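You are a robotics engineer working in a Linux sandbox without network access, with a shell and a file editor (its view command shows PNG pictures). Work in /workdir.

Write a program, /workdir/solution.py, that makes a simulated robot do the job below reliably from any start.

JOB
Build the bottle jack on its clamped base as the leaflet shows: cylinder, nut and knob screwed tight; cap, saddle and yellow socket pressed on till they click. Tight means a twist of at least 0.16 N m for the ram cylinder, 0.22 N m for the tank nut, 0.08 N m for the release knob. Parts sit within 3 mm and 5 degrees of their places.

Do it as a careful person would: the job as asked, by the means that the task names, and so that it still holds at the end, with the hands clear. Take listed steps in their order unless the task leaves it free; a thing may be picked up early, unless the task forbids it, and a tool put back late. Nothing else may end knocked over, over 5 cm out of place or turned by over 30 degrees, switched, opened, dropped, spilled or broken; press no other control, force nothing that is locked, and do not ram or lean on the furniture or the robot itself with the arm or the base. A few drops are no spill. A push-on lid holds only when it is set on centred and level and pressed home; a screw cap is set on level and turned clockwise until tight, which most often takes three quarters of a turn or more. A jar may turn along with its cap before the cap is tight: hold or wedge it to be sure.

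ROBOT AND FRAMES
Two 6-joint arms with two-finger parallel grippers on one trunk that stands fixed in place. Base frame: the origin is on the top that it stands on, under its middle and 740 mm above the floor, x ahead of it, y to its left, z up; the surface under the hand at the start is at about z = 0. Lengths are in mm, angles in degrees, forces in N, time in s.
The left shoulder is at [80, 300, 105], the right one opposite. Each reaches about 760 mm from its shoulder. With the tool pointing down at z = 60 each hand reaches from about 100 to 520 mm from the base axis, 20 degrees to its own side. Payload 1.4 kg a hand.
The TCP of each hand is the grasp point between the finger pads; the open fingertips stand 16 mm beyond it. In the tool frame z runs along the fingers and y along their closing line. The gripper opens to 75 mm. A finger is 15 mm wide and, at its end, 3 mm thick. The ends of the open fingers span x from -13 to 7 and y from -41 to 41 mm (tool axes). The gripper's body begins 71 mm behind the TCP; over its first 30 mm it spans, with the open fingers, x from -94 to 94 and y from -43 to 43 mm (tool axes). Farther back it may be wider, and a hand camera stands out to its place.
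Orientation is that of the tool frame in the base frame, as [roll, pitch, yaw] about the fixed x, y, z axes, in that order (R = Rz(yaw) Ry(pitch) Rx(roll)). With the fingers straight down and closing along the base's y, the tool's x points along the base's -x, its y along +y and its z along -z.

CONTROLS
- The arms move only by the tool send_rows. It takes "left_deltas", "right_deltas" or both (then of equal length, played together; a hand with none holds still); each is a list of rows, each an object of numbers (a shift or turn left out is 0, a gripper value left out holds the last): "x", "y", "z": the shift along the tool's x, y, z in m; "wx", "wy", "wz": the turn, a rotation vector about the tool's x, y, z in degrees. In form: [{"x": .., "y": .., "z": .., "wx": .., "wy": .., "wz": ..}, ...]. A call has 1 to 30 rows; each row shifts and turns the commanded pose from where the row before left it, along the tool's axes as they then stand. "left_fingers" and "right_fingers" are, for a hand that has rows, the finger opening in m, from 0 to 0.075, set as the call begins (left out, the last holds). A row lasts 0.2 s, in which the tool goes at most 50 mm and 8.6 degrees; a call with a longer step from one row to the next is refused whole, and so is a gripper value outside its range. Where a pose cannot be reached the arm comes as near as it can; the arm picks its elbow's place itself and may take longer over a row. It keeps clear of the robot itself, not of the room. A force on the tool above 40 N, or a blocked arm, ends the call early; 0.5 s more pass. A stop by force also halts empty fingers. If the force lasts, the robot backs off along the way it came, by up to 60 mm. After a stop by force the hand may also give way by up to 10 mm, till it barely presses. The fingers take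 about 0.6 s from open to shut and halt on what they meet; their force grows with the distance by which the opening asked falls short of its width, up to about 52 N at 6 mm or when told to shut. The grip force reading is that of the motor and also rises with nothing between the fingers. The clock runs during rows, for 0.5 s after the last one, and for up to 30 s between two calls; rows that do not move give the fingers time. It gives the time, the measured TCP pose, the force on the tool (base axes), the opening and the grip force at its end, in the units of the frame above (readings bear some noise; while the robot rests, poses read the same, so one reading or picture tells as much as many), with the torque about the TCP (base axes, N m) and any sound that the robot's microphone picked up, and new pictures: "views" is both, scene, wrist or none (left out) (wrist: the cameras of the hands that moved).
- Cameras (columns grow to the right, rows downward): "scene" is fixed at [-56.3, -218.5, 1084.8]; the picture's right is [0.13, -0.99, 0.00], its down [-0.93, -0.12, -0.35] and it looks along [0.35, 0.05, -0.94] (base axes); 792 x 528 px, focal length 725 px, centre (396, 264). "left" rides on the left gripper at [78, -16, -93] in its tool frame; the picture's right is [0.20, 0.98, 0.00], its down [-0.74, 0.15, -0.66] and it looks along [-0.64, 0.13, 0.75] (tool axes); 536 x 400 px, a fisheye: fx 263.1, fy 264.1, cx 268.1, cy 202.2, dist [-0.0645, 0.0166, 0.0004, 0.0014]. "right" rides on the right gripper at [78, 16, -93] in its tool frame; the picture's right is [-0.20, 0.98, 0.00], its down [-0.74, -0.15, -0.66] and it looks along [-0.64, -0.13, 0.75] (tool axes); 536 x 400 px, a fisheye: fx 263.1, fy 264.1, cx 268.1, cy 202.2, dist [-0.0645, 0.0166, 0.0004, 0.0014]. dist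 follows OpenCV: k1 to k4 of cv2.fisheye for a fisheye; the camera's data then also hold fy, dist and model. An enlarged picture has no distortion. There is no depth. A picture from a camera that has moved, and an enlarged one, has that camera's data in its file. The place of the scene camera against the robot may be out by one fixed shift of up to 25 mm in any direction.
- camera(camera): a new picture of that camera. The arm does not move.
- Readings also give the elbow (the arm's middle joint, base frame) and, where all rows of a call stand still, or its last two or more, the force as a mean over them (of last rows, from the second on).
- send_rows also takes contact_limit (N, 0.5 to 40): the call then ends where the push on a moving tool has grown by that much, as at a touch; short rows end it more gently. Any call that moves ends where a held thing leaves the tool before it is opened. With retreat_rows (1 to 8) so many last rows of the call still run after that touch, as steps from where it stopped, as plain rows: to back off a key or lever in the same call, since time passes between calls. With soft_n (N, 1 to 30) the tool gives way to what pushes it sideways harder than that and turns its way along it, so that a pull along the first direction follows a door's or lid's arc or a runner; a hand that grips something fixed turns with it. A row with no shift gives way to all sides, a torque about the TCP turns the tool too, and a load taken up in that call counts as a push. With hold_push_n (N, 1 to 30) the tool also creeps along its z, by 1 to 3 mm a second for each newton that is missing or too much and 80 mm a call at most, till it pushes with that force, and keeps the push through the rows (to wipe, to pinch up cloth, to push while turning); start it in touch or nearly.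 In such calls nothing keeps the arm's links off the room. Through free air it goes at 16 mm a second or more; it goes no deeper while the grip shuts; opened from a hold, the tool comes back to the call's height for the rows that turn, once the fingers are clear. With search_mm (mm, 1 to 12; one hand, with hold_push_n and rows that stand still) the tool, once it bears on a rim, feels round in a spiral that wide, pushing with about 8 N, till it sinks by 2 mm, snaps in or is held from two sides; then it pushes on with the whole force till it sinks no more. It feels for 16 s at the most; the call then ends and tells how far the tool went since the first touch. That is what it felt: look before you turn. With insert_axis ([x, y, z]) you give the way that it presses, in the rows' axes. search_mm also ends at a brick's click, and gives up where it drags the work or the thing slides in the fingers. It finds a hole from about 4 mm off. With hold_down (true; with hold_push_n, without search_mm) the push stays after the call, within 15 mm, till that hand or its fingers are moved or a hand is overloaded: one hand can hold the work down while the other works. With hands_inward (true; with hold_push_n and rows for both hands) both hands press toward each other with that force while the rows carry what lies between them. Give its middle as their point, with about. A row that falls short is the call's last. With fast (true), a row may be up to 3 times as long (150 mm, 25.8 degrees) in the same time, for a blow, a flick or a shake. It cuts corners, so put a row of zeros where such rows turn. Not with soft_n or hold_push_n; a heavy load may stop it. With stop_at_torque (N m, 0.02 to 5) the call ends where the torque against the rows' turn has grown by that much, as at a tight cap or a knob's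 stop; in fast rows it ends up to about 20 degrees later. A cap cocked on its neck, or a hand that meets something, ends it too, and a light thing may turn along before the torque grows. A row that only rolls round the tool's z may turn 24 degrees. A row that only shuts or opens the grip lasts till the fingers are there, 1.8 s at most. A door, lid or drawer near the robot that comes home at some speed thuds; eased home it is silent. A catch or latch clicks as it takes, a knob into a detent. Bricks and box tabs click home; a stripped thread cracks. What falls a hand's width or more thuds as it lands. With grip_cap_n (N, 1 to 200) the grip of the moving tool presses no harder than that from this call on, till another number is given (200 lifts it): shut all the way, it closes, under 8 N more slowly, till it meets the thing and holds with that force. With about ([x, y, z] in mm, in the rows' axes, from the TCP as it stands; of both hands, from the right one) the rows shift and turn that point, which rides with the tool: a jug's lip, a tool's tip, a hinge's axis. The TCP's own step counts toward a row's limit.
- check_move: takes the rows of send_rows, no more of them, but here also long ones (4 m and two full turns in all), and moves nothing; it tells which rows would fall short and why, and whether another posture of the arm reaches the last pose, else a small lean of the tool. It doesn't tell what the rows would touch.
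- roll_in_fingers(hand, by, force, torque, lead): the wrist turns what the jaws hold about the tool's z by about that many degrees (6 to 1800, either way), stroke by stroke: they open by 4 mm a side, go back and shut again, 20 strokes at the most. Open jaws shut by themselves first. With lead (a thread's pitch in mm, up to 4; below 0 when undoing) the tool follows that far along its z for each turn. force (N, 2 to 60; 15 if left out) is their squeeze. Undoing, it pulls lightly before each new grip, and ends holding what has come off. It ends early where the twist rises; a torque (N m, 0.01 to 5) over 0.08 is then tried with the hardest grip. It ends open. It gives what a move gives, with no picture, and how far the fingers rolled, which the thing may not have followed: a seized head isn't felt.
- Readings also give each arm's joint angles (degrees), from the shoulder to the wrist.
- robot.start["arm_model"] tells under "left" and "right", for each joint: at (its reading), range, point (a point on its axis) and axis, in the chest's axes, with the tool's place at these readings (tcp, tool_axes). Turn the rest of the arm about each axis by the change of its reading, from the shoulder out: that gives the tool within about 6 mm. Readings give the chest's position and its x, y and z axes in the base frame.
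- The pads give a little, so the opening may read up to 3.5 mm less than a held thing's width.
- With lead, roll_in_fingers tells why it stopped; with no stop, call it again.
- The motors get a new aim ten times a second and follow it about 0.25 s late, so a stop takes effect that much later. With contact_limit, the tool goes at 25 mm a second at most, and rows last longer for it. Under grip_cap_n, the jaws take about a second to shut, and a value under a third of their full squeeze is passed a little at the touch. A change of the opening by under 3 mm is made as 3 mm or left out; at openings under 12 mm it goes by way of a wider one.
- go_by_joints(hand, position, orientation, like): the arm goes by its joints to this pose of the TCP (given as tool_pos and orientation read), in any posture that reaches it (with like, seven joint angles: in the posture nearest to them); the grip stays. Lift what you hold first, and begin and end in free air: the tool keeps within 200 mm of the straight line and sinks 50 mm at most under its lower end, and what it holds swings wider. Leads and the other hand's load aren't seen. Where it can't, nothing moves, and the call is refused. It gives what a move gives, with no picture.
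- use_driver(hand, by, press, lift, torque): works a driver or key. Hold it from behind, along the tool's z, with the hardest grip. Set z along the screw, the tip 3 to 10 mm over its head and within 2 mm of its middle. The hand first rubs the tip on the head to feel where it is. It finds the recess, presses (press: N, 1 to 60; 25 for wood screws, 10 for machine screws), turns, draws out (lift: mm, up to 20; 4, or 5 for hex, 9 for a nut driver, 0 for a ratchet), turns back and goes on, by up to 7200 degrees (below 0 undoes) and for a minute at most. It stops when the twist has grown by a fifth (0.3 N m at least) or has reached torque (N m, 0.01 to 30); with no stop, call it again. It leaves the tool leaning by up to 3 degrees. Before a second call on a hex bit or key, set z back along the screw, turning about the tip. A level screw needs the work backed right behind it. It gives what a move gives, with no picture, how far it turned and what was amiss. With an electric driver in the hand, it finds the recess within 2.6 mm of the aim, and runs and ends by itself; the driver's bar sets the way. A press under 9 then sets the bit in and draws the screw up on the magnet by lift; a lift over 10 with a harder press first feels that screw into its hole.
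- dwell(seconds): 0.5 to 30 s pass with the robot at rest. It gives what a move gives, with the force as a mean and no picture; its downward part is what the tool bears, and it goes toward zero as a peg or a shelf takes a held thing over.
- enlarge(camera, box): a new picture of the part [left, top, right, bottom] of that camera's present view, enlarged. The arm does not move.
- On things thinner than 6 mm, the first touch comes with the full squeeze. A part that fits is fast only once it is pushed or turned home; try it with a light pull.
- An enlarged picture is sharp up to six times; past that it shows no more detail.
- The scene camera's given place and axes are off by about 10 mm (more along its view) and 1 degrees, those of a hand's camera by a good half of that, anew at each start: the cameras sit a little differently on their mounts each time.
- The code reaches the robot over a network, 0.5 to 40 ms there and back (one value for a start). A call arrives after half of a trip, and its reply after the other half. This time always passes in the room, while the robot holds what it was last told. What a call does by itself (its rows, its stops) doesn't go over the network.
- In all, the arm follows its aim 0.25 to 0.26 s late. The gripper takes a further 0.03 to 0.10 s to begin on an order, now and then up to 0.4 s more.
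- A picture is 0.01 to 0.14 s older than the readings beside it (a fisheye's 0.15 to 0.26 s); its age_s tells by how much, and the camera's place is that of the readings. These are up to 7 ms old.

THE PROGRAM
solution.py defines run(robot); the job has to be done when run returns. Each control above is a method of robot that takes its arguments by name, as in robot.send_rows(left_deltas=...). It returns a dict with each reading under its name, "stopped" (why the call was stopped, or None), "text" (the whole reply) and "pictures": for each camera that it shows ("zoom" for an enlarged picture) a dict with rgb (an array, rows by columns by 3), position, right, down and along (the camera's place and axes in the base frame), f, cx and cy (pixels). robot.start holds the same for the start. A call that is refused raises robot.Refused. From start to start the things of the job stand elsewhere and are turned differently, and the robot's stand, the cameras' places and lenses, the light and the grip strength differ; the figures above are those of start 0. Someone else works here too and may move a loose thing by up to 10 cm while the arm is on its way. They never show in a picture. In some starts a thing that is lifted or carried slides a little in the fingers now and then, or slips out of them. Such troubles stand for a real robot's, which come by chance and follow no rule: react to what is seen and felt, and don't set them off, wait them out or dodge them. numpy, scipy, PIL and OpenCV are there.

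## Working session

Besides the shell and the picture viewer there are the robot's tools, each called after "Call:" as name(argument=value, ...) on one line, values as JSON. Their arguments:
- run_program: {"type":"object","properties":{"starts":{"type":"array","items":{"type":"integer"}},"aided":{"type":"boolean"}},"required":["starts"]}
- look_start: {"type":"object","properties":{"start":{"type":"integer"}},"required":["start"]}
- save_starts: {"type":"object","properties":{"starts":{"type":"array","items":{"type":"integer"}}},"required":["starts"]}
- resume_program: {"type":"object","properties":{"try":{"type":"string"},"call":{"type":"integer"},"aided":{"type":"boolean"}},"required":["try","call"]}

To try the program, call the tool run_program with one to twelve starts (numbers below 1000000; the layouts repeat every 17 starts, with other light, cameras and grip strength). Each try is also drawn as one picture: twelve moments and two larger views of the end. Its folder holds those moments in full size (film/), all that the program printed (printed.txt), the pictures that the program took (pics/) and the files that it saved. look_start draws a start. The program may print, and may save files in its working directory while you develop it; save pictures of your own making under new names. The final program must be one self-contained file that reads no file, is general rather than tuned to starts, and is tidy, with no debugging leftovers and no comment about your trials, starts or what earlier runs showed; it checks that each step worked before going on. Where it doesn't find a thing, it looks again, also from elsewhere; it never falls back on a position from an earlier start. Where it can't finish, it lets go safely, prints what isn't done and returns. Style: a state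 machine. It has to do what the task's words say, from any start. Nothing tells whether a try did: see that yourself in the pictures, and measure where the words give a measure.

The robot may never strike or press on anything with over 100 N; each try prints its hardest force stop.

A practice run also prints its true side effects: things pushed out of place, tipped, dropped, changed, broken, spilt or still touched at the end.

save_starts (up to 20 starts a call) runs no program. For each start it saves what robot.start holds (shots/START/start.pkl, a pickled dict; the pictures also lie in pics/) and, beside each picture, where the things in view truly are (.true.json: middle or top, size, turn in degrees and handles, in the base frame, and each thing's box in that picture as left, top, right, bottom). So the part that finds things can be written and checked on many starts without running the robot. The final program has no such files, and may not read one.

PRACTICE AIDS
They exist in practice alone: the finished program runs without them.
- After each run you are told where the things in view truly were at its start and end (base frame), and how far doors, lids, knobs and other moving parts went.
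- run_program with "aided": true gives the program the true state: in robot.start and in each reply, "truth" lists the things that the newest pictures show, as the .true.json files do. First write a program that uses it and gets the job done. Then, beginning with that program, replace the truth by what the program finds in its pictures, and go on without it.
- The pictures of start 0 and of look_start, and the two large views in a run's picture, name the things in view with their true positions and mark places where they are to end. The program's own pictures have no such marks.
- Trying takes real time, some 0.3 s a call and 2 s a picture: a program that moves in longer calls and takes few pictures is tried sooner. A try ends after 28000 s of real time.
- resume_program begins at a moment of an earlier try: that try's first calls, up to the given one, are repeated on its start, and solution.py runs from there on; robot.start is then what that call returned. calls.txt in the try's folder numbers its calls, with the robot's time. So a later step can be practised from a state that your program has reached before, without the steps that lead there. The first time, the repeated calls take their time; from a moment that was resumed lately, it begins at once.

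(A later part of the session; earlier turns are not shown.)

```bash
cd /workdir && cat src/g_arm.py src/0_doc.py src/z_run.py w/dev.py w/exp7.py w/exp9.py
```

```text
# ---------------------------------------------------------------------------
# Room to move
# ---------------------------------------------------------------------------

class Setback(Exception):
    """A step did not work out; the state machine looks again and goes on."""


def hand_spheres(opening):
    """Spheres (x, y, z, r in the tool frame) that fill the fingers, the body and the camera."""
    finger = np.array([
        (4, 1.5, 14.3, 1.8), (-4, 1.5, 14.3, 1.8), (3.5, 2, 8, 2.4), (-3, 2, 8, 2.4), (-9.5, 2, 8, 2.4),
        (3, 2.8, 0, 3.1), (-6, 2.8, 0, 3.1), (-15.5, 2.8, 0, 3.1), (2, 3.8, -10, 4.1), (-11, 3.8, -10, 4.1),
        (-23.5, 3.8, -10, 4.1), (0, 6, -22, 6.3), (-17, 6, -22, 6.3), (-34, 6, -22, 6.3),
        (-2, 9, -36, 9.3), (-24, 9, -36, 9.3), (-47, 9, -36, 9.3),
        (-5, 12, -53, 14), (-30, 12, -53, 14), (-56, 12, -53, 14), (-81, 12, -56, 14)])
    finger = finger + (0, opening / 2, 0, 0)
    body = [(x, y, -73, 14) for x in (-8, -32, -56, -80) for y in (-31, -10, 10, 31)]
    rest = [(-44, 0, -105, 31), (-82, 0, -93, 20), (-44, 0, -140, 31), (-44, 0, -172, 36),
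            (85, 16, -104, 21), (85, -16, -104, 21), (45, 0, -110, 16), (10, 0, -114, 14)]
    return np.vstack([finger, finger * (1, -1, 1, 1), body, rest])


def part_spheres(name, T):
    """Points spread over a part's surface, as spheres."""
    rows = SHAPES[name].rows
    rims, axes = rows[rows[:, 6] == 0], rows[rows[:, 6] > 0]
    rims = rims[::len(rims) // 60 + 1]
    depth = np.minimum(axes[:, :3] - SHAPES[name].low, SHAPES[name].high - axes[:, :3]).min(1)
    axes = axes[depth > axes[:, 6] - 0.1][::4]
    return np.c_[apply(T, np.vstack([rims, axes])[:, :3]), np.r_[rims[:, 6], axes[:, 6]]]


def link_spheres(hand, q):
    """Spheres that fill an arm's links, from its foot to its wrist; q may be a stack."""
    q = np.radians(np.atleast_2d(q))
    out = np.stack([np.cos(q[:, 0]), np.sin(q[:, 0]), 0 * q[:, 0]], 1)

    def offset(angle, ahead, up):
        c, s = np.cos(angle)[:, None], np.sin(angle)[:, None]
        return out * (ahead * c + up * s) + EZ * (up * c - ahead * s)

    shoulder = ARM_FOOT[hand] + offset(0 * q[:, 0], 20, 105)
    elbow = shoulder + offset(q[:, 1], 0, 264)
    knuckle, wrist = (elbow + offset(q[:, 1] + q[:, 2], ahead, 60) for ahead in (40, 245))
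    pitch = q[:, 1:4].sum(1)
    spheres = [(ARM_FOOT[hand] + 35 * EZ + 0 * out, 42), (shoulder - 12 * out - 12 * EZ, 50)]
    spheres += [(shoulder + (elbow - shoulder) * t, 34) for t in (0.15, 0.32, 0.5, 0.68, 0.85)] + [(elbow, 62)]
    spheres += [(knuckle + (wrist - knuckle) * t, 38) for t in (0, 0.25, 0.5, 0.75, 1)]
    spheres += [(wrist + offset(pitch, 45, -35), 36), (wrist + offset(pitch, 70, -74), 38)]
    return np.stack([np.c_[centre, np.full(len(q), r)] for centre, r in spheres], 1)


MAST = np.array([(0, 0, 20, 52)] + [(-0.4 * z, 0, 70 + z, 30) for z in range(0, 500, 35)]
                + [(-190, 0, z, 35) for z in range(560, 760, 50)] + [(-130, y, 740, 70) for y in (-45, 45)])
TRUNK = np.vstack([MAST] + [(x, y + along, 10, 42) for x, y, _ in ARM_FOOT.values() for along in range(-100, 101, 25)])
PARKED = {"left": np.array([55.0, -25, -10, -8, 0, 0]), "right": np.array([-55.0, -25, -10, -8, 0, 0])}
WAYS_OUT = unit([(0, 0, -1), (-0.8, 0, -1), (1, 0, -0.25)])


def sphere_gaps(centres, radii, others):
    flat = centres.reshape(-1, 3)
    return (cdist(flat, others[:, :3]) - others[:, 3]).min(1).reshape(centres.shape[:-1]) - radii


def glide(A, B, step, turn=6.0):
    """Poses on the straight way from A to B, at most `step` mm and `turn` degrees apart."""
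    way = twist_between(A, B)
    n = max(1, math.ceil(norm(way[:3]) / step), math.ceil(norm(way[3:]) / turn))
    return [twisted(A, way * (k + 1) / n) for k in range(n)]


def explore(q0, q1, is_clear, chance):
    """Grow random paths from both ends till two of them can be joined; None if they never can."""
    trees = [[q0]], [[q1]]
    for k in range(500):
        near, far = trees[k % 2], trees[1 - k % 2]
        path = min((near[i] for i in chance.integers(len(near), size=2)), key=len)
        via = path[-1] + chance.normal((0, -0.4, -0.5, 0, 0, 0), (1, 0.8, 0.8, 1, 1.2, 1.6)) * 30 ** chance.uniform(0.2, 1)
        if joint_margin(via) > 2 and is_clear(path[-1], via):
            near.append(path + [via])
            for other in (far[-1], min(far, key=lambda other: norm(other[-1] - via))):
                if is_clear(via, other[-1]):
                    return (near[-1] + other[::-1])[::-1 if k % 2 else 1]
    return None


class Arm:
    """One arm: its readings, its true pose, and its moves."""

    def __init__(self, cell, hand):
        self.cell, self.hand = cell, hand
        self.play, self.load, self.berth = 0.0, 0.0, 20.0
        self.held, self.grip, self.width = None, None, 0.0
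        self.aim, self.q = self.reading(), joints_for(hand, self.reading())

    def value(self, key):
        return self.cell.reply[f"{self.hand}_{key}"]

    def reading(self):
        return reading_pose(self.cell.reply, self.hand)

    def note_reply(self):
        q = joints_for(self.hand, self.reading())
        self.play = float(np.clip(self.play - (q[0] - self.q[0]), -FIRST_JOINT_PLAY, FIRST_JOINT_PLAY))
        self.q = q

    def stance(self):
        return Stance(self.hand, self.q, self.play, self.load)

    def tool(self):
        return self.cell.rig.tool(self.stance())

    def joints(self, T):
        return self.cell.rig.joints(self.hand, T)

    def margin(self, T):
        return joint_margin(self.joints(T))

    def other(self):
        return self.cell.arms[HANDS[1 - HANDS.index(self.hand)]]

    def spheres(self):
        spheres = hand_spheres(self.value("gripper_width"))
        return spheres if self.held is None else np.vstack([spheres, part_spheres(self.held, self.grip)])

    def gaps(self, T, spheres, ignore=(), parked=False):
        """For each tool pose, the least gap of the arm and these tool spheres to the robot itself, and to all else.

        The other arm counts as it stands, or as it will stand once it is parked.
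        """
        links, other = link_spheres(self.hand, np.nan_to_num(self.joints(T))), self.other()
        hand = spheres[:, :3] @ T[:, :3, :3].transpose(0, 2, 1) + T[:, None, :3, 3]
        centres, radii = np.concatenate([hand, links[:, 4:, :3]], 1), np.r_[spheres[:, 3], links[0, 4:, 3]]
        own = np.linalg.norm(hand[:, :, None] - links[:, None, :7, :3], axis=3) - links[:, None, :7, 3]
        others = np.vstack([TRUNK, link_spheres(other.hand, PARKED[other.hand])[0] if parked else other.body()])
        to_robot = np.minimum((own.min(2) - spheres[:, 3]).min(1), sphere_gaps(centres, radii - 3, others).min(1))
        radii = radii + np.clip((radii - 6) * 0.35, 0, 8)
        gaps = (centres[..., 2] - radii) * np.where(radii > 5, 1, 4)
        for name, (shape, place, spare) in self.cell.obstacles().items():
            if name not in ignore:
                gaps = np.minimum(gaps, shape.distance(apply(inv(place), centres), radii + 30) - radii - spare)
        if self.cell.unknown_height():
            gaps = np.c_[gaps, hand[..., 2] - spheres[:, 3] + 10 - self.cell.unknown_height()]
        return to_robot, gaps.min(1)

    def clearance(self, T, spheres, parked=False):
        to_robot, to_things = self.gaps(T, spheres, parked=parked)
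        return np.minimum(to_robot - self.berth, to_things)

    def is_allowed(self, T, opening):
        """Whether the robot, which keeps clear of itself, lets the hand go to a true pose with this opening."""
        if self.gaps(T[None], hand_spheres(opening), parked=True)[0][0] > self.berth + 8:
            return True
        self.other().park()
        if abs(self.value("gripper_width") - opening) > 3:
            self.jaws(opening)
        inward = unit(min((foot - T[:3, 3] * (1, 1, 0) for foot in ARM_FOOT.values()), key=norm))
        goal = joints_for(self.hand, self.reading_for(shifted(T, inward * self.berth / 4)))
        if joint_margin(goal) < 0:
            return False
        high = np.r_[goal[0], PARKED[self.hand][1:]]
        way = forward(self.hand, np.vstack([np.linspace(self.q, high, 9)[1:], np.linspace(high, goal, 13)[1:]]))
        text = self.cell.robot.check_move(**{self.hand + "_deltas": rows_along([self.aim, *way])})["text"]
        log("allowed?", goal, text[:200])  # dev
        return f"{len(way)} (row" not in text and "no clear posture reaches" not in text

    def room(self):
        return self.clearance(self.tool()[None], self.spheres())[0]

    def body(self):
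        spheres = self.spheres()
        spheres = spheres[spheres[:, 3] > 3]
        return np.vstack([link_spheres(self.hand, self.q)[0], np.c_[apply(self.tool(), spheres[:, :3]), spheres[:, 3] + 8]])

    # -- moves ---------------------------------------------------------------

    def send(self, aims=(), rest=2, fingers=None, back_out=True, **options):
        """Lead the arm's aim through these poses; where the robot is in its own way, go back a little the way it came."""
        if fingers is not None:
            options[self.hand + "_fingers"] = float(np.clip(fingers, 0, 75)) / 1000
        aims = [self.aim, *aims]
        margins = joint_margin(joints_for(self.hand, np.array(aims)))
        if margins.min() < min(-2, margins[0] - 0.5):
            raise Setback("a pose is out of reach")
        aims[1:] = [T for A, B in zip(aims, aims[1:]) for T in glide(A, B, 48, 8.4)]
        rows, self.aim = rows_along(aims) + [{}] * rest, aims[-1]
        for k in range(0, len(rows), 30):
            reply = self.cell.call("send_rows", **{self.hand + "_deltas": rows[k:k + 30]}, **options)
            stopped = reply["stopped"] or "".join(re.findall(r"out of reach.*", reply["text"]))
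            if stopped:
                self.aim = self.reading()
                if "would meet" in stopped and back_out:
                    self.berth = min(self.berth + 10, 50)
                    reached = np.argmin([norm(twist_between(self.aim, T)) for T in aims])
                    self.send(aims[max(reached - 1, 0)::-1][:6], back_out=False)
                raise Setback(stopped)

    def reading_for(self, T):
        return self.cell.rig.reading_for(self.hand, T, self.play, self.load)

    def aim_for(self, T, press=0.0):
        """The aim that keeps the tool at a true pose while it bears its load and presses down with this force."""
        q = joints_for(self.hand, self.reading_for(T))
        if not np.isfinite(q).all():
            raise Setback("a pose is out of reach")
        return forward(self.hand, q + joint_leads(self.hand, q, (GRAVITY * self.load - press) * EZ))

    def lead(self):
        """How far the aim lies beyond where the soft joints have got to."""
        return twist_between(self.reading(), self.aim)

    def forget_lag(self, share):
        """Draw the aim on record toward what the readings imply, since the robot shifts its own aim when it grips."""
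        press = self.push() - np.clip(self.push(), -FRICTION, FRICTION)
        self.aim = twisted(self.aim, share * twist_between(self.aim, self.aim_for(self.tool(), press)))

    def line(self, goal, step=20.0, lead=1.0, **options):
        """Go straight to a true tool pose, by at most `step` mm a row, keeping this share of the lag."""
        lag = twist_between(self.aim_for(self.tool()), self.aim)
        self.send(glide(self.aim, twisted(self.aim_for(goal), lag * lead), step), **options)

    def press(self, T, force, **options):
        """Press down with a force on what holds the tool at this true pose."""
        self.send(glide(self.aim, self.aim_for(T, force), 6), **options)

    def relax(self):
        """Stop pressing on whatever the tool touches."""
        self.press(self.tool(), 0)

    def nudge(self, goal, point):
        """Move so that a point riding with the tool gets to where the goal puts it; small turns are let be."""
        tool = self.tool()
        turn = twist_between(tool, goal)[3:]
        R = rot(turn * (norm(turn) > 0.7)) @ tool[:3, :3]
        self.line(pose(apply(goal, point) - R @ point, R), 6)

    def settle(self, goal, tolerance=0.9, tries=6):
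        """Work the joints' friction out of the tool's place, unless the tool comes down on something."""
        for _ in range(tries):
            if norm((goal - self.tool())[:3, 3] * (1, 1, 0.7)) < tolerance:
                break
            self.nudge(goal, np.zeros(3))
            if self.push() > FRICTION + 2:
                self.relax()
                break

    def push(self):
        """The force with which the tool presses down."""
        force = self.cell.reply.get(self.hand + "_mean force") or self.value("ft_force")
        return force[2] + GRAVITY * self.load

    def twist(self, readings=1):
        """The torque with which the tool turns clockwise, seen from above."""
        values = [self.value("wrist_torque")[2]]
        values += [self.cell.call("dwell", seconds=0.5)[self.hand + "_wrist_torque"][2] for _ in range(readings - 1)]
        return float(np.mean(values))

    def jaws(self, opening, squeeze=200):
        """Move the fingers and give their opening. A part that rights itself in the grip may stop the call."""
        try:
            self.send(rest=3, fingers=opening, grip_cap_n=squeeze)
        except Setback:
            self.send(rest=3, fingers=opening, grip_cap_n=squeeze)
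        return self.value("gripper_width")

    def grips(self, name):
        """Whether the fingers stand as far apart as this part is wide at its grip."""
        return -5 < self.value("gripper_width") - self.width < 2 + 5 * (name == "nut")

    def way_is_clear(self, q0, q1, spheres, ends, wanted):
        """Whether the joint-space line keeps the wanted gap, which may taper to that at the route's ends."""
        n = int(np.abs((q1 - q0) * (1, 1, 1, 0.6, 0.5, 0.3)).max() / 2) + 2
        rig = self.cell.rig
        qs = np.linspace(*(rig.true_joints(Stance(self.hand, q, self.play, self.load)) for q in (q0, q1)), n)
        T = rig.foot(self.hand) @ forward(self.hand, qs)
        needed = np.min([gap - 1.5 + wanted / 230 * np.linalg.norm(T[:, :3, 3] - at, axis=1) for at, gap in ends], 0)
        return bool((self.clearance(T, spheres) > np.minimum(needed, wanted)).all())

    def carried(self, q):
        """Where the middle of the held part is at these joint angles; q may be a stack."""
        return (forward(self.hand, q) @ self.grip @ np.r_[SHAPES[self.held].middle, 1])[..., :3]

    def low_ways(self, q0, q1):
        """Choices of waypoints that carry the held part about level, over or round what may stand between."""
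        q = np.linspace(q0, q1, 6)
        at = self.carried(q)
        bow = np.outer(np.sin(np.linspace(0, math.pi, 6)), unit(np.cross(at[-1] - at[0], EZ)))
        for rise, detour in itertools.product((15, 35, 60, 90, 130), (0, -70, 70, -140, 140)):
            T = forward(self.hand, q)
            T[:, :3, 3] += np.linspace(at[0], at[-1], 6) + rise * EZ + detour * bow - at
            vias = joints_for(self.hand, T)
            if np.isfinite(vias).all() and np.abs(np.diff(vias, axis=0)).max() < 70:
                yield list(within_limits(vias, 1 + 16 * self.load))

    def swing_of(self, path):
        """How high and far a path swings the held part."""
        at = self.carried(np.vstack([np.linspace(a, b, 8) for a, b in zip(path, path[1:])]))
        return at[:, 2].max() + np.linalg.norm(np.diff(at, axis=0), axis=1).sum() / 6

    def route(self, goal):
        """Joint waypoints from here to a true tool pose, or None. A held part is carried as low as it can be."""
        q0, q1, spheres = self.q, joints_for(self.hand, self.reading_for(goal)), self.spheres()
        if joint_margin(q1) < -0.5:
            return None
        T = np.array([self.tool(), goal])
        ends = list(zip(T[:, :3, 3], self.clearance(T, spheres)))

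        def folded(q, by):
            back = np.clip(q[1] + 10, -0.4 * by, 0.6 * by)
            return within_limits(q - (0, back, by - back, 0, 0, 0), 1 + 16 * self.load)

        lifts = (0, 10, 22, 36, 52) if self.held is None else (0, 4, 9, 15, 23, 36, 52)
        lifts = sorted(itertools.product(lifts, lifts), key=norm)
        options = [[folded(q0, a)] * (a > 0) + [folded(q1, b)] * (b > 0) for a, b in lifts]
        high = [np.r_[q[0], -12, -22, -8, 0, q[5] / 2] for q in (q0, q1)]
        options += [[folded(q0, a)] + high + [folded(q1, b)] for a in (0, 15, 35) for b in (0, 15, 35)]
        if self.held is not None:
            options = sorted([*options, *self.low_ways(q0, q1)], key=lambda vias: self.swing_of([q0, *vias, q1]))
        known = {}
        for wanted in (28, 12):
            for vias in options:
                path = [q0] + vias + [q1]
                for a, b in zip(path, path[1:]):
                    key = wanted, a.tobytes(), b.tobytes()
                    if key not in known:
                        known[key] = self.way_is_clear(a, b, spheres, ends, wanted)
                    if not known[key]:
                        break
                else:
                    return path
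        return explore(q0, q1, lambda a, b: self.way_is_clear(a, b, spheres, ends, 12), self.cell.chance)

    def travel(self, goal):
        """Go to a true tool pose by a way that is clear of everything known."""
        if self.room() < 0:
            self.withdraw()
        path = self.route(goal)
        if path is None:
            raise Setback("no clear way for the arm")
        self.follow(path)

    def follow(self, path):
        """Move through joint waypoints, easing off at each."""
        stops, weight = [], GRAVITY * self.load * EZ
        for a, b in zip(path, path[1:]):
            fine = np.linspace(a, b, int(np.abs(b - a).max() * 3) + 2)
            poses = forward(self.hand, fine)
            shifts = np.linalg.norm(np.diff(poses[:, :3, 3], axis=0), axis=1)
            turns = np.degrees(np.linalg.norm(np.diff(poses[:, :3, :3], axis=0), axis=(1, 2)) / math.sqrt(2))
            effort = np.r_[0, np.cumsum(np.maximum(shifts / (40 if self.held is None else 24), turns / 7.4))]
            marks = np.linspace(0.4, effort[-1] - 0.3, math.ceil(effort[-1]) + 1) if effort[-1] > 1 else [effort[-1] / 2]
            stops += [*fine[np.searchsorted(effort, marks)], b]
        self.send([forward(self.hand, within_limits(q + joint_leads(self.hand, q, weight), -0.5)) for q in stops])
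        self.forget_lag(0.3)

    def withdraw(self):
        """Draw the hand back from whatever it is close to, by the straight way that leaves most room."""
        tool, spheres, options = self.tool(), self.spheres(), []
        inward = unit((ARM_FOOT[self.hand] - tool[:3, 3]) * (1, 1, 0))
        for way in [tool[:3, :3] @ way for way in WAYS_OUT] + [EZ, unit(EZ + inward), unit(EZ - inward)]:
            poses = np.array([shifted(tool, way * reach) for reach in range(0, 130, 5)])
            margins = self.margin(poses)
            poses = poses[np.minimum.accumulate(margins) >= min(1, margins[0])]
            gaps = self.clearance(poses, spheres)
            merits = np.minimum(gaps, 18) + 8 * np.minimum(np.minimum.accumulate(gaps), 3) - 0.1 * np.arange(len(poses))
            options.append((merits.max() + 4 * max(way[2], -way @ tool[:3, 2]), poses[merits.argmax()]))
        self.line(max(options, key=lambda option: option[0])[1], step=8, lead=0.5)

    def rise(self, height):
        """Lift the tool straight up to a height, leaning it outward where the wrist needs that."""
        poses = [self.reading()]
        while poses[-1][2, 3] < height:
            T = shifted(poses[-1], 12 * EZ)
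            axis = np.cross(unit((T[:3, 3] - ARM_FOOT[self.hand]) * (1, 1, 0)), EZ)
            leaned = [twisted(T, np.r_[0, 0, 0, axis * lean]) for lean in range(9)]
            poses.append(next((T for T in leaned if joint_margin(joints_for(self.hand, T)) > 2), leaned[4]))
        self.send(poses[1:], 0)

    def park(self):
        """Fold the arm up on its own side, out of the other's way."""
        if np.abs(self.q - PARKED[self.hand]).max() > 8:
            self.travel(self.cell.rig.tool(Stance(self.hand, PARKED[self.hand])))


"""Builds the bottle jack on its clamped base, in the leaflet's order.

The robot finds the base, calibrates its arms and cameras against it, and finds
the parts by fitting their shapes to enlarged pictures. Each part is then taken,
carried to its seat, screwed tight or pressed till it clicks, and checked by eye.
`Job`, at the end of this file, is the state machine that leads through the steps.
"""
def run(robot):
    job = Job(robot)
    job.run(job.wake)
import pickle,time,os
LOG=open('log.txt','w');T0=time.time()
np.set_printoptions(precision=2,suppress=True,linewidth=200)
cv2.setNumThreads(1)
NCALL=[0];REC=open('rec.pkl','wb')
def log(*a): print(f'[{NCALL[0]}|{time.time()-T0:.0f}|{time.process_time():.0f}]',*[round(float(x),2) if isinstance(x,(float,np.floating)) else x for x in a],file=LOG,flush=True)
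NAMES={'tank seal':'seal','jack ram':'ram','oil tank':'tank','pump plunger':'plunger','overload valve cap':'cap','release knob':'knob','ram cylinder':'cylinder','tank nut':'nut','jack saddle':'saddle','handle socket':'socket','valve stand':'stand','tube rack':'rack','seal rest':'rest','leaflet':'leaflet'}
TRUTH={}
def true_pose(t): return pose((*t['centre'][:2],t['foot_top_z'][0] if not t['tilt'] else 0),rot(EZ*(t['yaw']+30*(t['name']=='tank nut'))))
class Spy:
    def __init__(s,r):
        s.r=r;s.start=r.start;s.Refused=r.Refused;s.note(r.start)
    def note(s,r):
        for t in r.get('truth') or []: TRUTH[NAMES.get(t['name'],t['name'])]=dict(t,call=NCALL[0])
    def __getattr__(s,n):
        def f(**k):
            NCALL[0]+=1
            r=getattr(s.r,n)(**k);s.note(r);return r
        return f
def pack(p,cell):
    return dict(jpg=cv2.imencode('.png',p.rgb)[1],f=p.f,cx=p.centre[0]+.5,cy=p.centre[1]+.5,position=p.told[:3,3],right=p.told[:3,0],down=p.told[:3,1],along=p.told[:3,2],camera=p.camera,
      stance=None if p.stance is None else (p.stance.hand,p.stance.q,p.stance.play),opening=cell.arms[p.camera].value('gripper_width') if p.stance else 0)

def keep(pic,name,fit):
    os.makedirs('ov',exist_ok=True)
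    im=(255*(pic.rgb[:,:,::-1]/255.)**(1/1.4)).astype(np.uint8)
    X,_=fit.samples(fit.T)
    for u in pic.project(X): cv2.circle(im,(int(round(u[0]*16)),int(round(u[1]*16))),14,(255,255,0),-1,cv2.LINE_AA,4)
    cv2.putText(im,f'{NCALL[0]} {name} {fit.score:.2f}',(5,25),0,.9,(255,0,255),2)
    cv2.imwrite(f'ov/{NCALL[0]:04d}_{name}.jpg',im)
def trace(c,control,k):
    h='left' if 'left_deltas' in k or k.get('hand')=='left' else 'right';a=c.arms[h];r=c.reply
    pickle.dump((NCALL[0],h,a.aim,a.reading(),r.get(h+'_mean force') or r[h+'_ft_force'],r[h+'_wrist_torque'],a.load,a.held,r['stopped']),REC);REC.flush()
    T=a.tool() if a.held is None else a.tool()@a.grip
    if 'jack' in c.things: T=inv(c.things['jack'])@T
    o={q:(round(v,3) if isinstance(v,float) else v) for q,v in k.items() if q not in('left_deltas','right_deltas','insert_axis','about')}
    extra=[l for l in r['text'].split('\n') if not l.startswith(('left_','right_','chest','t:','truth','left joints','right joints'))]
    log('   >',h[0],len(k.get(h+'_deltas',[])),' '.join(f'{q.split("_")[-2 if q.endswith(("_n","_mm")) else -1]}={v}' for q,v in o.items()),r['t'],T[:3,3].round(1),'tilt',np.degrees(T[:2,2]).round(1),'F',np.array(r.get(h+'_mean force') or r[h+'_ft_force']).round(1),'L',a.lead()[:3].round(1),'Tz',r[h+'_wrist_torque'][2],'w',a.value('gripper_width'),a.value('grip_force'),*[e[:130] for e in extra])
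def snapshot(c,tag):
    r=c.rig
    pickle.dump(dict(call=NCALL[0],lenses=c.lenses,mounts=r.mounts,x=r.x,mean=r.mean,cov=r.cov,s=[(s['expect'].__name__,None if s['stance'] is None else s['stance'].__dict__,s['fit']) for s in r.sightings],things=c.things,built=c.built,truth=TRUTH,arms={h:(a.play,a.load,a.held,a.grip,a.aim) for h,a in c.arms.items()}),open(f'state_{tag}.pkl','wb'))
    log('SNAPSHOT',tag,NCALL[0])
def restore(robot,path):
    d=pickle.load(open(path,'rb'));robot.start=dict(robot.start,pictures=d['lenses']);c=Cell(robot);r=c.rig
    r.mounts,r.x,r.mean,r.cov=d['mounts'],d['x'],d['mean'],d['cov'];c.things,c.built=d['things'],d['built'];NCALL[0]=d['call'];TRUTH.update(d['truth'])
    for e,st,f in d['s']:
        s=None
        if st: s=Stance(st['hand'],st['q']);s.__dict__.update(st)
        r.sightings.append(dict(expect=getattr(r,e),stance=s,fit=f,x=None))
    for h,v in d['arms'].items(): a=c.arms[h];a.play,a.load,a.held,a.grip,a.aim=v
    return c
def keep_wide(c,p):
    os.makedirs('ov',exist_ok=True);im=p.rgb[:,:,::-1].copy();cv2.putText(im,f'{NCALL[0]}',(5,25),0,.9,(255,0,255),2);cv2.imwrite(f'ov/{NCALL[0]:04d}_wide.jpg',im);log('wide',p.camera)
def run(robot):
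    robot=Spy(robot)
    try:
        if RESUME:
            c=restore(robot,RESUME);job=Job(robot);job.cell=job.finder.cell=c;job.run(job.next_part)
        else:
            job=Job(robot);job.run(job.wake)
        log('END',job.cell.built)
    except Exception:
        import traceback;log(traceback.format_exc());print('CRASH')
def run(robot):
    robot=Spy(robot)
    try:
        if RESUME:
            c=restore(robot,RESUME);job=Job(robot);job.cell=job.finder.cell=c;state=job.next_part
        else:
            job=Job(robot);c=job.cell;state=job.wake
        rng=np.random.default_rng(int(abs(sum(robot.start['left_tool_pos']))*10));todo={n for n in DROPS if rng.random()<CHANCE};log('WILLDROP',todo)
        follow,send=Arm.follow,Arm.send
        def dropping(arm,path):
            if arm.held not in todo: return follow(arm,path)
            todo.discard(arm.held);got=[]
            arm.send=lambda aims:got.extend(aims);arm.forget_lag=lambda s:0;follow(arm,path);del arm.send,arm.forget_lag
            k=int(rng.integers(1,max(2,min(9,len(got)-2))));send(arm,got[:k],0);log('DROP',arm.held,(arm.tool()@arm.grip)[:3,3])
            try: send(arm,got[k:k+2],1,fingers=arm.width+12)
            finally: arm.jaws(0,30)
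            raise Setback('dropped')
        Arm.follow=dropping
        plan,finish=job.plan,job.finish
        def plan2():
            t=TRUTH.get(job.name);T=c.things[job.name]
            if t: log('TRUE',job.name,t['call'],t['centre'],t['tilt'],'believed',apply(T,SHAPES[job.name].middle).round(),round(tilt_of(T)))
            if tilt_of(T)>5 or job.starts[job.name]>1: snapshot(c,f'{job.name}{NCALL[0]}')
            return plan()
        def finish2():
            n=job.name;finish()
            if n:
                log('GAVEUP',n);c.built+=[n]+{'cylinder':['ram','nut','saddle'],'ram':['nut','saddle']}.get(n,[]);c.absent|=set(c.missing());return job.next_part
        job.plan,job.finish=plan2,finish2
        job.run(state);log('END',c.built)
    except Exception:
        import traceback;log(traceback.format_exc());print('CRASH')
```

```bash
cd /workdir && cat src/h_cell.py
```

```text
# ---------------------------------------------------------------------------
# The work cell: robot, cameras and what is known of the things
# ---------------------------------------------------------------------------

WALL = Shape(Hull(box(-1500, 1500, 385, 600, 0, 1500).corners, [(0, 1), (2, 6)]))
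LEAFLET_ROOM = Shape(prism([(90, 0), (600, 0), (600, 270), (235, 270)], -1500, 1500, frame=pose(R=Z_TO_X)))
PIXELS_PER_MM = 6.0
FREE_VIEW = unit((0, -0.36, 1))
FOOT_PLATES = Shape(*(box(x - 38, x + 38, y - 102, y + 102, 0, 3) for x, y, _ in ARM_FOOT.values()))
JACK_FRAME = np.array([(-75, -45, 0), (-75, -25, 25), (-45, 55, 0), (118, 55, 0), (148, -25, 25), (148, -45, 0),
                       (118, -65, 0), (-45, -65, 0), (92, 28, 90)])
KINDRED = ({"black", "steel", "white", "pale"}, {"tan", "pale"})


def unlike(name):
    """The things whose colour cannot be taken for this one's."""
    colour = COLOURS[name]
    return [other for other, its in dict(COLOURS, robot="black").items()
            if its != colour and "any" not in (its, colour) and not any({its, colour} <= kin for kin in KINDRED)]


def resting(across, yaw=3.0):
    """How far a thing that rests on the table may be off."""
    return spreads(across, across, 0.3, 0.2, 0.2, yaw)


def pinned_by_ring(picture, guess, cov):
    """A guess at the ram's pose and its doubt, narrowed down by the blue ring at its foot; None if that is not seen."""
    _, _, patches, middles = cv2.connectedComponentsWithStats((picture.colours["blue"] > 0.5).astype(np.uint8))
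    spokes, T = np.array([spin(angle)[:3, 0] for angle in range(0, 360, 6)]), guess
    for _ in range(3):
        X = apply(T, 12 * spokes + 4 * EZ)
        facing = np.maximum(-(spokes @ T[:3, :3].T * unit(X)).sum(1), 1e-6)
        middle = np.average(X, 0, facing ** 2)
        scale = picture.f / middle[2]
        area = facing.mean() * math.pi * 24 * 5.7 * scale ** 2 / unit(middle)[2]
        g = scale * np.c_[np.eye(2), -middle[:2] / middle[2]]
        J = np.c_[g, np.radians(np.cross(middle - T[:3, 3], g))]
        offs = middles[1:][np.abs(np.log(patches[1:, 4] / area)) < 0.45] - picture.project(middle)
        off = min(offs, key=norm, default=None)
        log("ring", patches[1:, 4] / area, off)  # dev
        if off is None or norm(off) > 45 * scale:
            return None
        gain = cov @ J.T @ np.linalg.inv(J @ cov @ J.T + (0.3 * scale) ** 2 * np.eye(2))
        T = twisted(guess, gain @ (off + J @ twist_between(guess, T)))
    return [T], cov - gain @ J @ cov


class Cell:
    def __init__(self, robot):
        self.robot, self.reply = robot, robot.start
        self.lenses = robot.start["pictures"]
        mounts = {hand: inv(reading_pose(self.reply, hand)) @ camera_pose(self.lenses[hand]) for hand in HANDS}
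        self.rig = Rig(dict(mounts, scene=camera_pose(self.lenses["scene"])))
        self.arms = {hand: Arm(self, hand) for hand in HANDS}
        self.things, self.built, self.clicked = {}, [], False
        self.absent, self.tried, self.scene_share = set(), [], 0.0
        self.chance = np.random.default_rng(0)

    def call(self, control, **arguments):
        try:
            self.reply = getattr(self.robot, control)(**arguments)
        except self.robot.Refused as why:
            raise Setback(f"the robot refused a move ({why})") from None
        for arm in self.arms.values():
            arm.note_reply()
        for sound in re.findall(r"snap|click|pop", " ".join(re.findall(r"heard:.*", self.reply["text"]))):
            self.clicked = sound != "pop"
        trace(self, control, arguments)  # dev
        return self.reply

    def missing(self):
        """The things that are still to be looked for."""
        accounted = {*self.things, *self.absent, *(arm.held for arm in self.arms.values())}
        return [name for name in COLOURS if name not in accounted]

    def unknown_height(self):
        """The height up to which things may stand that have not been found."""
        return max([0] + [SHAPES[name].high[2] for name in self.missing() if name not in self.obstacles()])

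    def obstacles(self):
        """Shape, pose and extra berth of all that the arms must keep off."""
        known = {name: (SHAPES[name], T, 8 if name == "leaflet" else 0) for name, T in self.things.items()}
        if "jack" in self.things:
            known["wall"] = WALL, self.things["jack"], 0
            known.setdefault("leaflet", (LEAFLET_ROOM, self.things["jack"], 0))
        return known

    # -- pictures ------------------------------------------------------------

    def stance(self, camera):
        return self.arms[camera].stance() if camera in HANDS else None

    def pixels(self, camera, X):
        """Where points of the camera's frame lie in its plain picture."""
        lens = self.lenses[camera]
        xy = X[:, :2] / np.maximum(X[:, 2:], 1.0)
        if lens.get("model") == "fisheye":
            r = np.linalg.norm(xy, axis=1, keepdims=True) + 1e-9
            angle = np.arctan(r)
            xy = xy / r * angle * np.polyval(np.r_[lens["dist"][::-1], 1], angle ** 2)
        return xy * (lens["f"], lens.get("fy", lens["f"])) + (lens["cx"], lens["cy"])

    def shoot(self, camera, points=None):
        """An enlarged picture that takes in these points of the base frame, or the camera's free view."""
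        size = np.array(self.lenses[camera]["rgb"].shape[1::-1])
        sharpest = math.inf
        if points is not None:
            X = apply(inv(self.rig.camera(self.stance(camera))), points)
            uv, sharpest = np.clip(self.pixels(camera, X), 0, size), PIXELS_PER_MM * max(X[:, 2].mean(), 50)
            middle, half = (uv.min(0) + uv.max(0)) / 2, np.maximum(np.ptp(uv, axis=0) / 2, size[1] / 13)
            frame = np.r_[np.maximum(middle - half, 0), np.minimum(middle + half, size)]
        else:
            frame = np.tile(size, 2) * ((0.2, 0.08, 0.8, 0.62) if camera in HANDS else (0, 0, 1, 1))
        picture = Picture(self.robot.enlarge(camera=camera, box=[int(v) for v in frame])["pictures"]["zoom"], sharpest)
        picture.camera, picture.stance = camera, None
        picture.robot = np.vstack([MAST] + [link_spheres(hand, arm.q)[0, :12] if hand == camera else arm.body()
                                            for hand, arm in self.arms.items()])
        if camera in HANDS:
            arm = self.arms[camera]
            q = joints_for(camera, picture.told @ inv(self.rig.mounts[camera]))
            picture.stance = Stance(camera, q, arm.play, arm.load)
        return picture

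    def cover(self, picture, ignore=()):
        """A test for which points of a picture's frame lie behind the robot or known things."""
        to_camera = inv(self.rig.camera(picture.stance))
        covers = [(SHAPES[name], inv(to_camera @ T), -0.3) for name, T in self.things.items() if name not in ignore]
        spheres = picture.robot[:0] if "robot" in ignore else picture.robot
        if "robot" not in ignore:
            covers.append((FOOT_PLATES, inv(to_camera), 0))
        if picture.camera in HANDS and "robot" not in ignore:
            arm, mount = self.arms[picture.camera], self.rig.mount(picture.camera)
            covers.append((hand_shape(round(arm.value("gripper_width"))), mount, 0.5))
            if arm.held is not None and arm.held not in ignore:
                covers.append((SHAPES[arm.held], inv(arm.grip) @ mount, 0.6))
        centres, radii = apply(to_camera, spheres[:, :3]), spheres[:, 3]
        in_view = picture.contains(picture.project(centres), -2 * picture.f * (radii / np.maximum(centres[:, 2], 1))[:, None])
        centres, radii = centres[in_view], radii[in_view]

        def hidden(X):
            along = np.clip(unit(X) @ centres.T, 0, None)
            hit = (((centres ** 2).sum(1) - along ** 2 < radii ** 2) & (along < np.linalg.norm(X, axis=1)[:, None])).any(1)
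            for shape, back, margin in covers:
                Y, eye = apply(back, X), back[:3, 3]
                near = np.linalg.norm(np.cross(unit(Y - eye), shape.middle - eye), axis=1) < shape.radius + 2
                if near.any():
                    hit[near] |= shape.hides(Y[near], eye, margin)
            return hit

        return hidden

    def viewpoints(self, arm, target, distances, slants):
        """Tool poses, clear of everything, from which the hand's camera sees a point beside its fingers."""
        looks = np.array([rot(EZ * turn) @ rot(EY * (180 - slant)) @ rot(EZ * roll) @ swing(FREE_VIEW, EZ)
                          for slant in slants for turn in range(0, 360, 30) for roll in range(0, 360, 30)])
        T = np.tile(np.eye(4), (len(distances), len(looks), 1, 1))
        T[..., :3, :3] = looks
        T[..., :3, 3] = target - np.array(distances)[:, None, None] * (looks @ FREE_VIEW)
        T = T.reshape(-1, 4, 4) @ inv(self.rig.mount(arm.hand))
        T = T[arm.margin(T) > 4]
        return T[arm.clearance(T, arm.spheres(), parked=True) > 30] if len(T) else T

    def go_to_first(self, arm, poses):
        """Take a hand to the first of these poses that it has a clear way to."""
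        if len(poses):
            arm.other().park()
        for T in poses[:5]:
            path = arm.route(T)
            if path is not None:
                arm.follow(path)
                return True
        return False

    def look_at(self, target, distances, slants, name=None, shun=()):
        """Bring a hand's camera to where it has a point in plain view, away from shunned places; gives the hand."""
        options = []
        for arm in self.arms.values():
            poses = self.viewpoints(arm, target, distances, slants)
            if not len(poses):
                continue
            eyes = (poses @ self.rig.mount(arm.hand))[:, :3, 3]
            costs = (np.abs(arm.joints(poses) - arm.q).max(1) / 200 + np.linalg.norm(eyes - target, axis=1) / 150
                     + abs(norm(target - ARM_FOOT[arm.hand]) - 350) / 150 - unit(eyes - target)[:, 2])
            spots = target + np.vstack([np.eye(3), -np.eye(3)[:2]]) * (0.6 * SHAPES[name].radius if name else 5)
            X, E = np.repeat(spots, len(eyes), 0), np.tile(eyes, (len(spots), 1))
            for other, T in self.things.items():
                if other != name:
                    costs += SHAPES[other].hides(apply(inv(T), X), apply(inv(T), E), 0).reshape(len(spots), -1).sum(0)
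            for place in shun:
                costs += 3 * ramp(unit(eyes - target) @ unit(place - target), 0.6, 1)
            options.append((costs.min(), arm, poses[np.argsort(costs)]))
        for _, arm, poses in sorted(options, key=lambda option: option[0]):
            if self.go_to_first(arm, poses):
                return arm.hand
        return "scene"

    def eye(self, camera):
        return self.rig.camera(self.stance(camera))[:3, 3]

    def fit(self, picture, name, T, cov):
        """An unrefined fit of a thing that should be at T."""
        eye = self.rig.camera(picture.stance)
        guess, doubt = self.rig.expect_thing(picture.stance, T)
        return self.fit_in_view(picture, name, guess, 2 * doubt + both(eye).T @ cov @ both(eye))

    def fit_in_view(self, picture, name, guess, cov):
        return Fit(picture, SHAPES[name], guess, cov, self.cover(picture, [name]),
                   COLOURS[name], self.cover(picture, [name] + unlike(name)))

    def place(self, fit):
        """A fitted pose in the base frame."""
        return self.rig.camera(fit.picture.stance) @ fit.T

    def sight(self, camera, name, T, cov):
        """A thing's pose as one camera sees it, given where it should be; None if it is not there."""
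        shape = SHAPES[name]
        spare = 3 + 2.5 * np.sqrt(cov.diagonal()[:3])
        picture = self.shoot(camera, apply(T, shape.corners) + unit((shape.corners - shape.middle) @ T[:3, :3].T) * spare)
        fit = self.fit(picture, name, T, cov)
        turns = (0, -12, 12, -24, 24) if name == "nut" and cov[5, 5] > 100 else (0,)
        fit.search([fit.guess @ spin(turn) for turn in turns], 2 + len(turns))
        log("sight", camera, name, fit.score, fit.fill, fit.share, twist_between(T, self.place(fit)), fit.tint)  # dev
        keep(picture, name, fit)  # dev
        return self.place(fit) if fit.good() else None

    def sight_held(self, arm, slide):
        """Measure how a hand holds its part, which may have slid between the pads by about so many mm, and pivoted.

        Gives a score and the grip; where the fit is poor, 0 and the grip on record.
        """
        shape, mount, pivot = SHAPES[arm.held], self.rig.mount(arm.hand), min(slide, 8)
        corners = apply(arm.tool() @ arm.grip, shape.corners + unit(shape.corners - shape.middle) * (2 + 1.5 * pivot))
        picture = self.shoot(arm.hand, np.vstack([corners, corners - 2 * slide * EZ]))
        lever = both(mount).T @ twist_columns(np.eye(3), 4 * EZ, arm.grip[:3, 3])
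        creep, down = 0.1 + min(slide, 5) * (0.1 if shape.glossy else 0.5), np.r_[arm.tool()[2, :3] * (-1, 0, -1), 0, 0, 0]
        cov = lever @ (spreads(creep, 0.4, creep, 0.5, pivot, 0.5) + slide ** 2 * np.outer(down, down)) @ lever.T
        variants = [inv(mount) @ pose(4 * EZ + drop * down[:3], rot(EY * a)) @ pose(-4 * EZ) @ arm.grip
                    for drop in np.arange(0, 3 * slide, 5)
                    for a in sorted(range(-3 * int(pivot / 1.2), 3 * int(pivot / 1.2) + 1, 3), key=abs)]
        if arm.held == "ram":
            variants, cov = pinned_by_ring(picture, variants[0], cov) or (variants, cov)
        fit = self.fit_in_view(picture, arm.held, variants[0], cov).search(variants, 3 + len(variants) // 15)
        log("held", arm.held, fit.score, fit.fill, fit.share, twist_between(arm.tool() @ arm.grip, arm.tool() @ mount @ fit.T), fit.tint)  # dev
        keep(picture, arm.held + "_held", fit)  # dev
        return (fit.score, mount @ fit.T) if fit.good() else (0.0, arm.grip)

    # -- calibration ---------------------------------------------------------

    def sight_fingers(self, arm, least):
        """Measure where the hand's camera sits against its fingers; False if the fit scores under `least`."""
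        opening = arm.value("gripper_width")
        picture = self.shoot(arm.hand, apply(arm.tool(), [(0, side * (opening / 2 + 22), z)
                                                           for side in (1, -1) for z in (28, -25)]))
        guess, cov = self.rig.prior(self.rig.expect_fingers, picture.stance)
        nearer = unit(guess[:3, 3]) * min(4.0, 0.6 * math.sqrt(cov[2, 2]))
        fit = max((Fit(picture, hand_shape(opening), guess, cov).search([shifted(guess, nearer * k)], 8) for k in range(-5, 6)),
                  key=Fit.merit)
        log("fingers", arm.hand, opening, fit.score, twist_between(guess, fit.T))  # dev
        if fit.score > least:
            self.rig.learn(self.rig.expect_fingers, picture.stance, fit)
        return fit.score > least

    def sight_jack(self, camera):
        """Measure a camera's pose against the jack's base, and learn from it."""
        picture = self.shoot(camera, apply(self.rig.jack(), JACK_FRAME))
        guess, cov = self.rig.prior(self.rig.expect_jack, picture.stance)
        cov = cov + spreads(1, 1, 1, 0.2, 0.2, 0.2)
        sight = unit(guess[:3, 3])
        depth, roll = math.sqrt(sight @ cov[:3, :3] @ sight), math.sqrt(sight @ cov[3:, 3:] @ sight)
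        variants = [twisted(guess, np.r_[sight * a, sight * b]) for a in ((0, -12, 12) if depth > 6 else (0,))
                    for b in ((0, -3.5, 3.5, -7, 7) if roll > 2 else (0,))]
        fit = Fit(picture, SHAPES["jack"], guess, cov, self.cover(picture, ["jack"])).search(variants)
        good = fit.score > 0.5 and fit.share > 0.25
        log("jack", camera, fit.score, fit.share, twist_between(guess, fit.T))  # dev
        keep(picture, "jack", fit)  # dev
        self.scene_share += good * fit.share * (camera == "scene")
        return self.learn_from(fit) if good else None

    def learn_from(self, fit):
        """Add a fit of the jack to the calibration; what is known of the things moves along with the jack."""
        before = self.rig.jack()
        self.rig.learn(self.rig.expect_jack, fit.picture.stance, fit)
        self.things = {name: self.rig.jack() @ inv(before) @ T for name, T in dict(self.things, jack=before).items()}
        return self.place(fit)

    def calibrate(self, arm):
        """Look at the fingers, then at the jack from the postures that tell most about the arm's errors."""
        def news(T):
            _, J, scatter = self.rig.expect_jack(Stance(arm.hand, arm.joints(T)))
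            return np.linalg.slogdet(J @ self.rig.cov @ J.T + 3 * scatter)[1] - np.linalg.slogdet(scatter)[1]

        openings, sightings = [25, 75], 0
        for k in range(12):
            poses = self.viewpoints(arm, apply(self.rig.jack(), (36, 0, 20)), (280, 350, 430, 520), (15, 32, 48, 60))
            poses = sorted(self.chance.permutation(poses)[:12], key=news, reverse=True)
            if not self.go_to_first(arm, poses):
                continue
            if openings and arm.jaws(openings[0]) and self.sight_fingers(arm, 0.76 - 0.02 * k):
                openings.pop(0)
            sightings += self.sight_jack(arm.hand) is not None
            if self.scene_share < 0.8:
                self.sight_jack("scene")
            if sightings >= 5 and not openings:
                break
        return sightings >= 2 and len(openings) < 2
```

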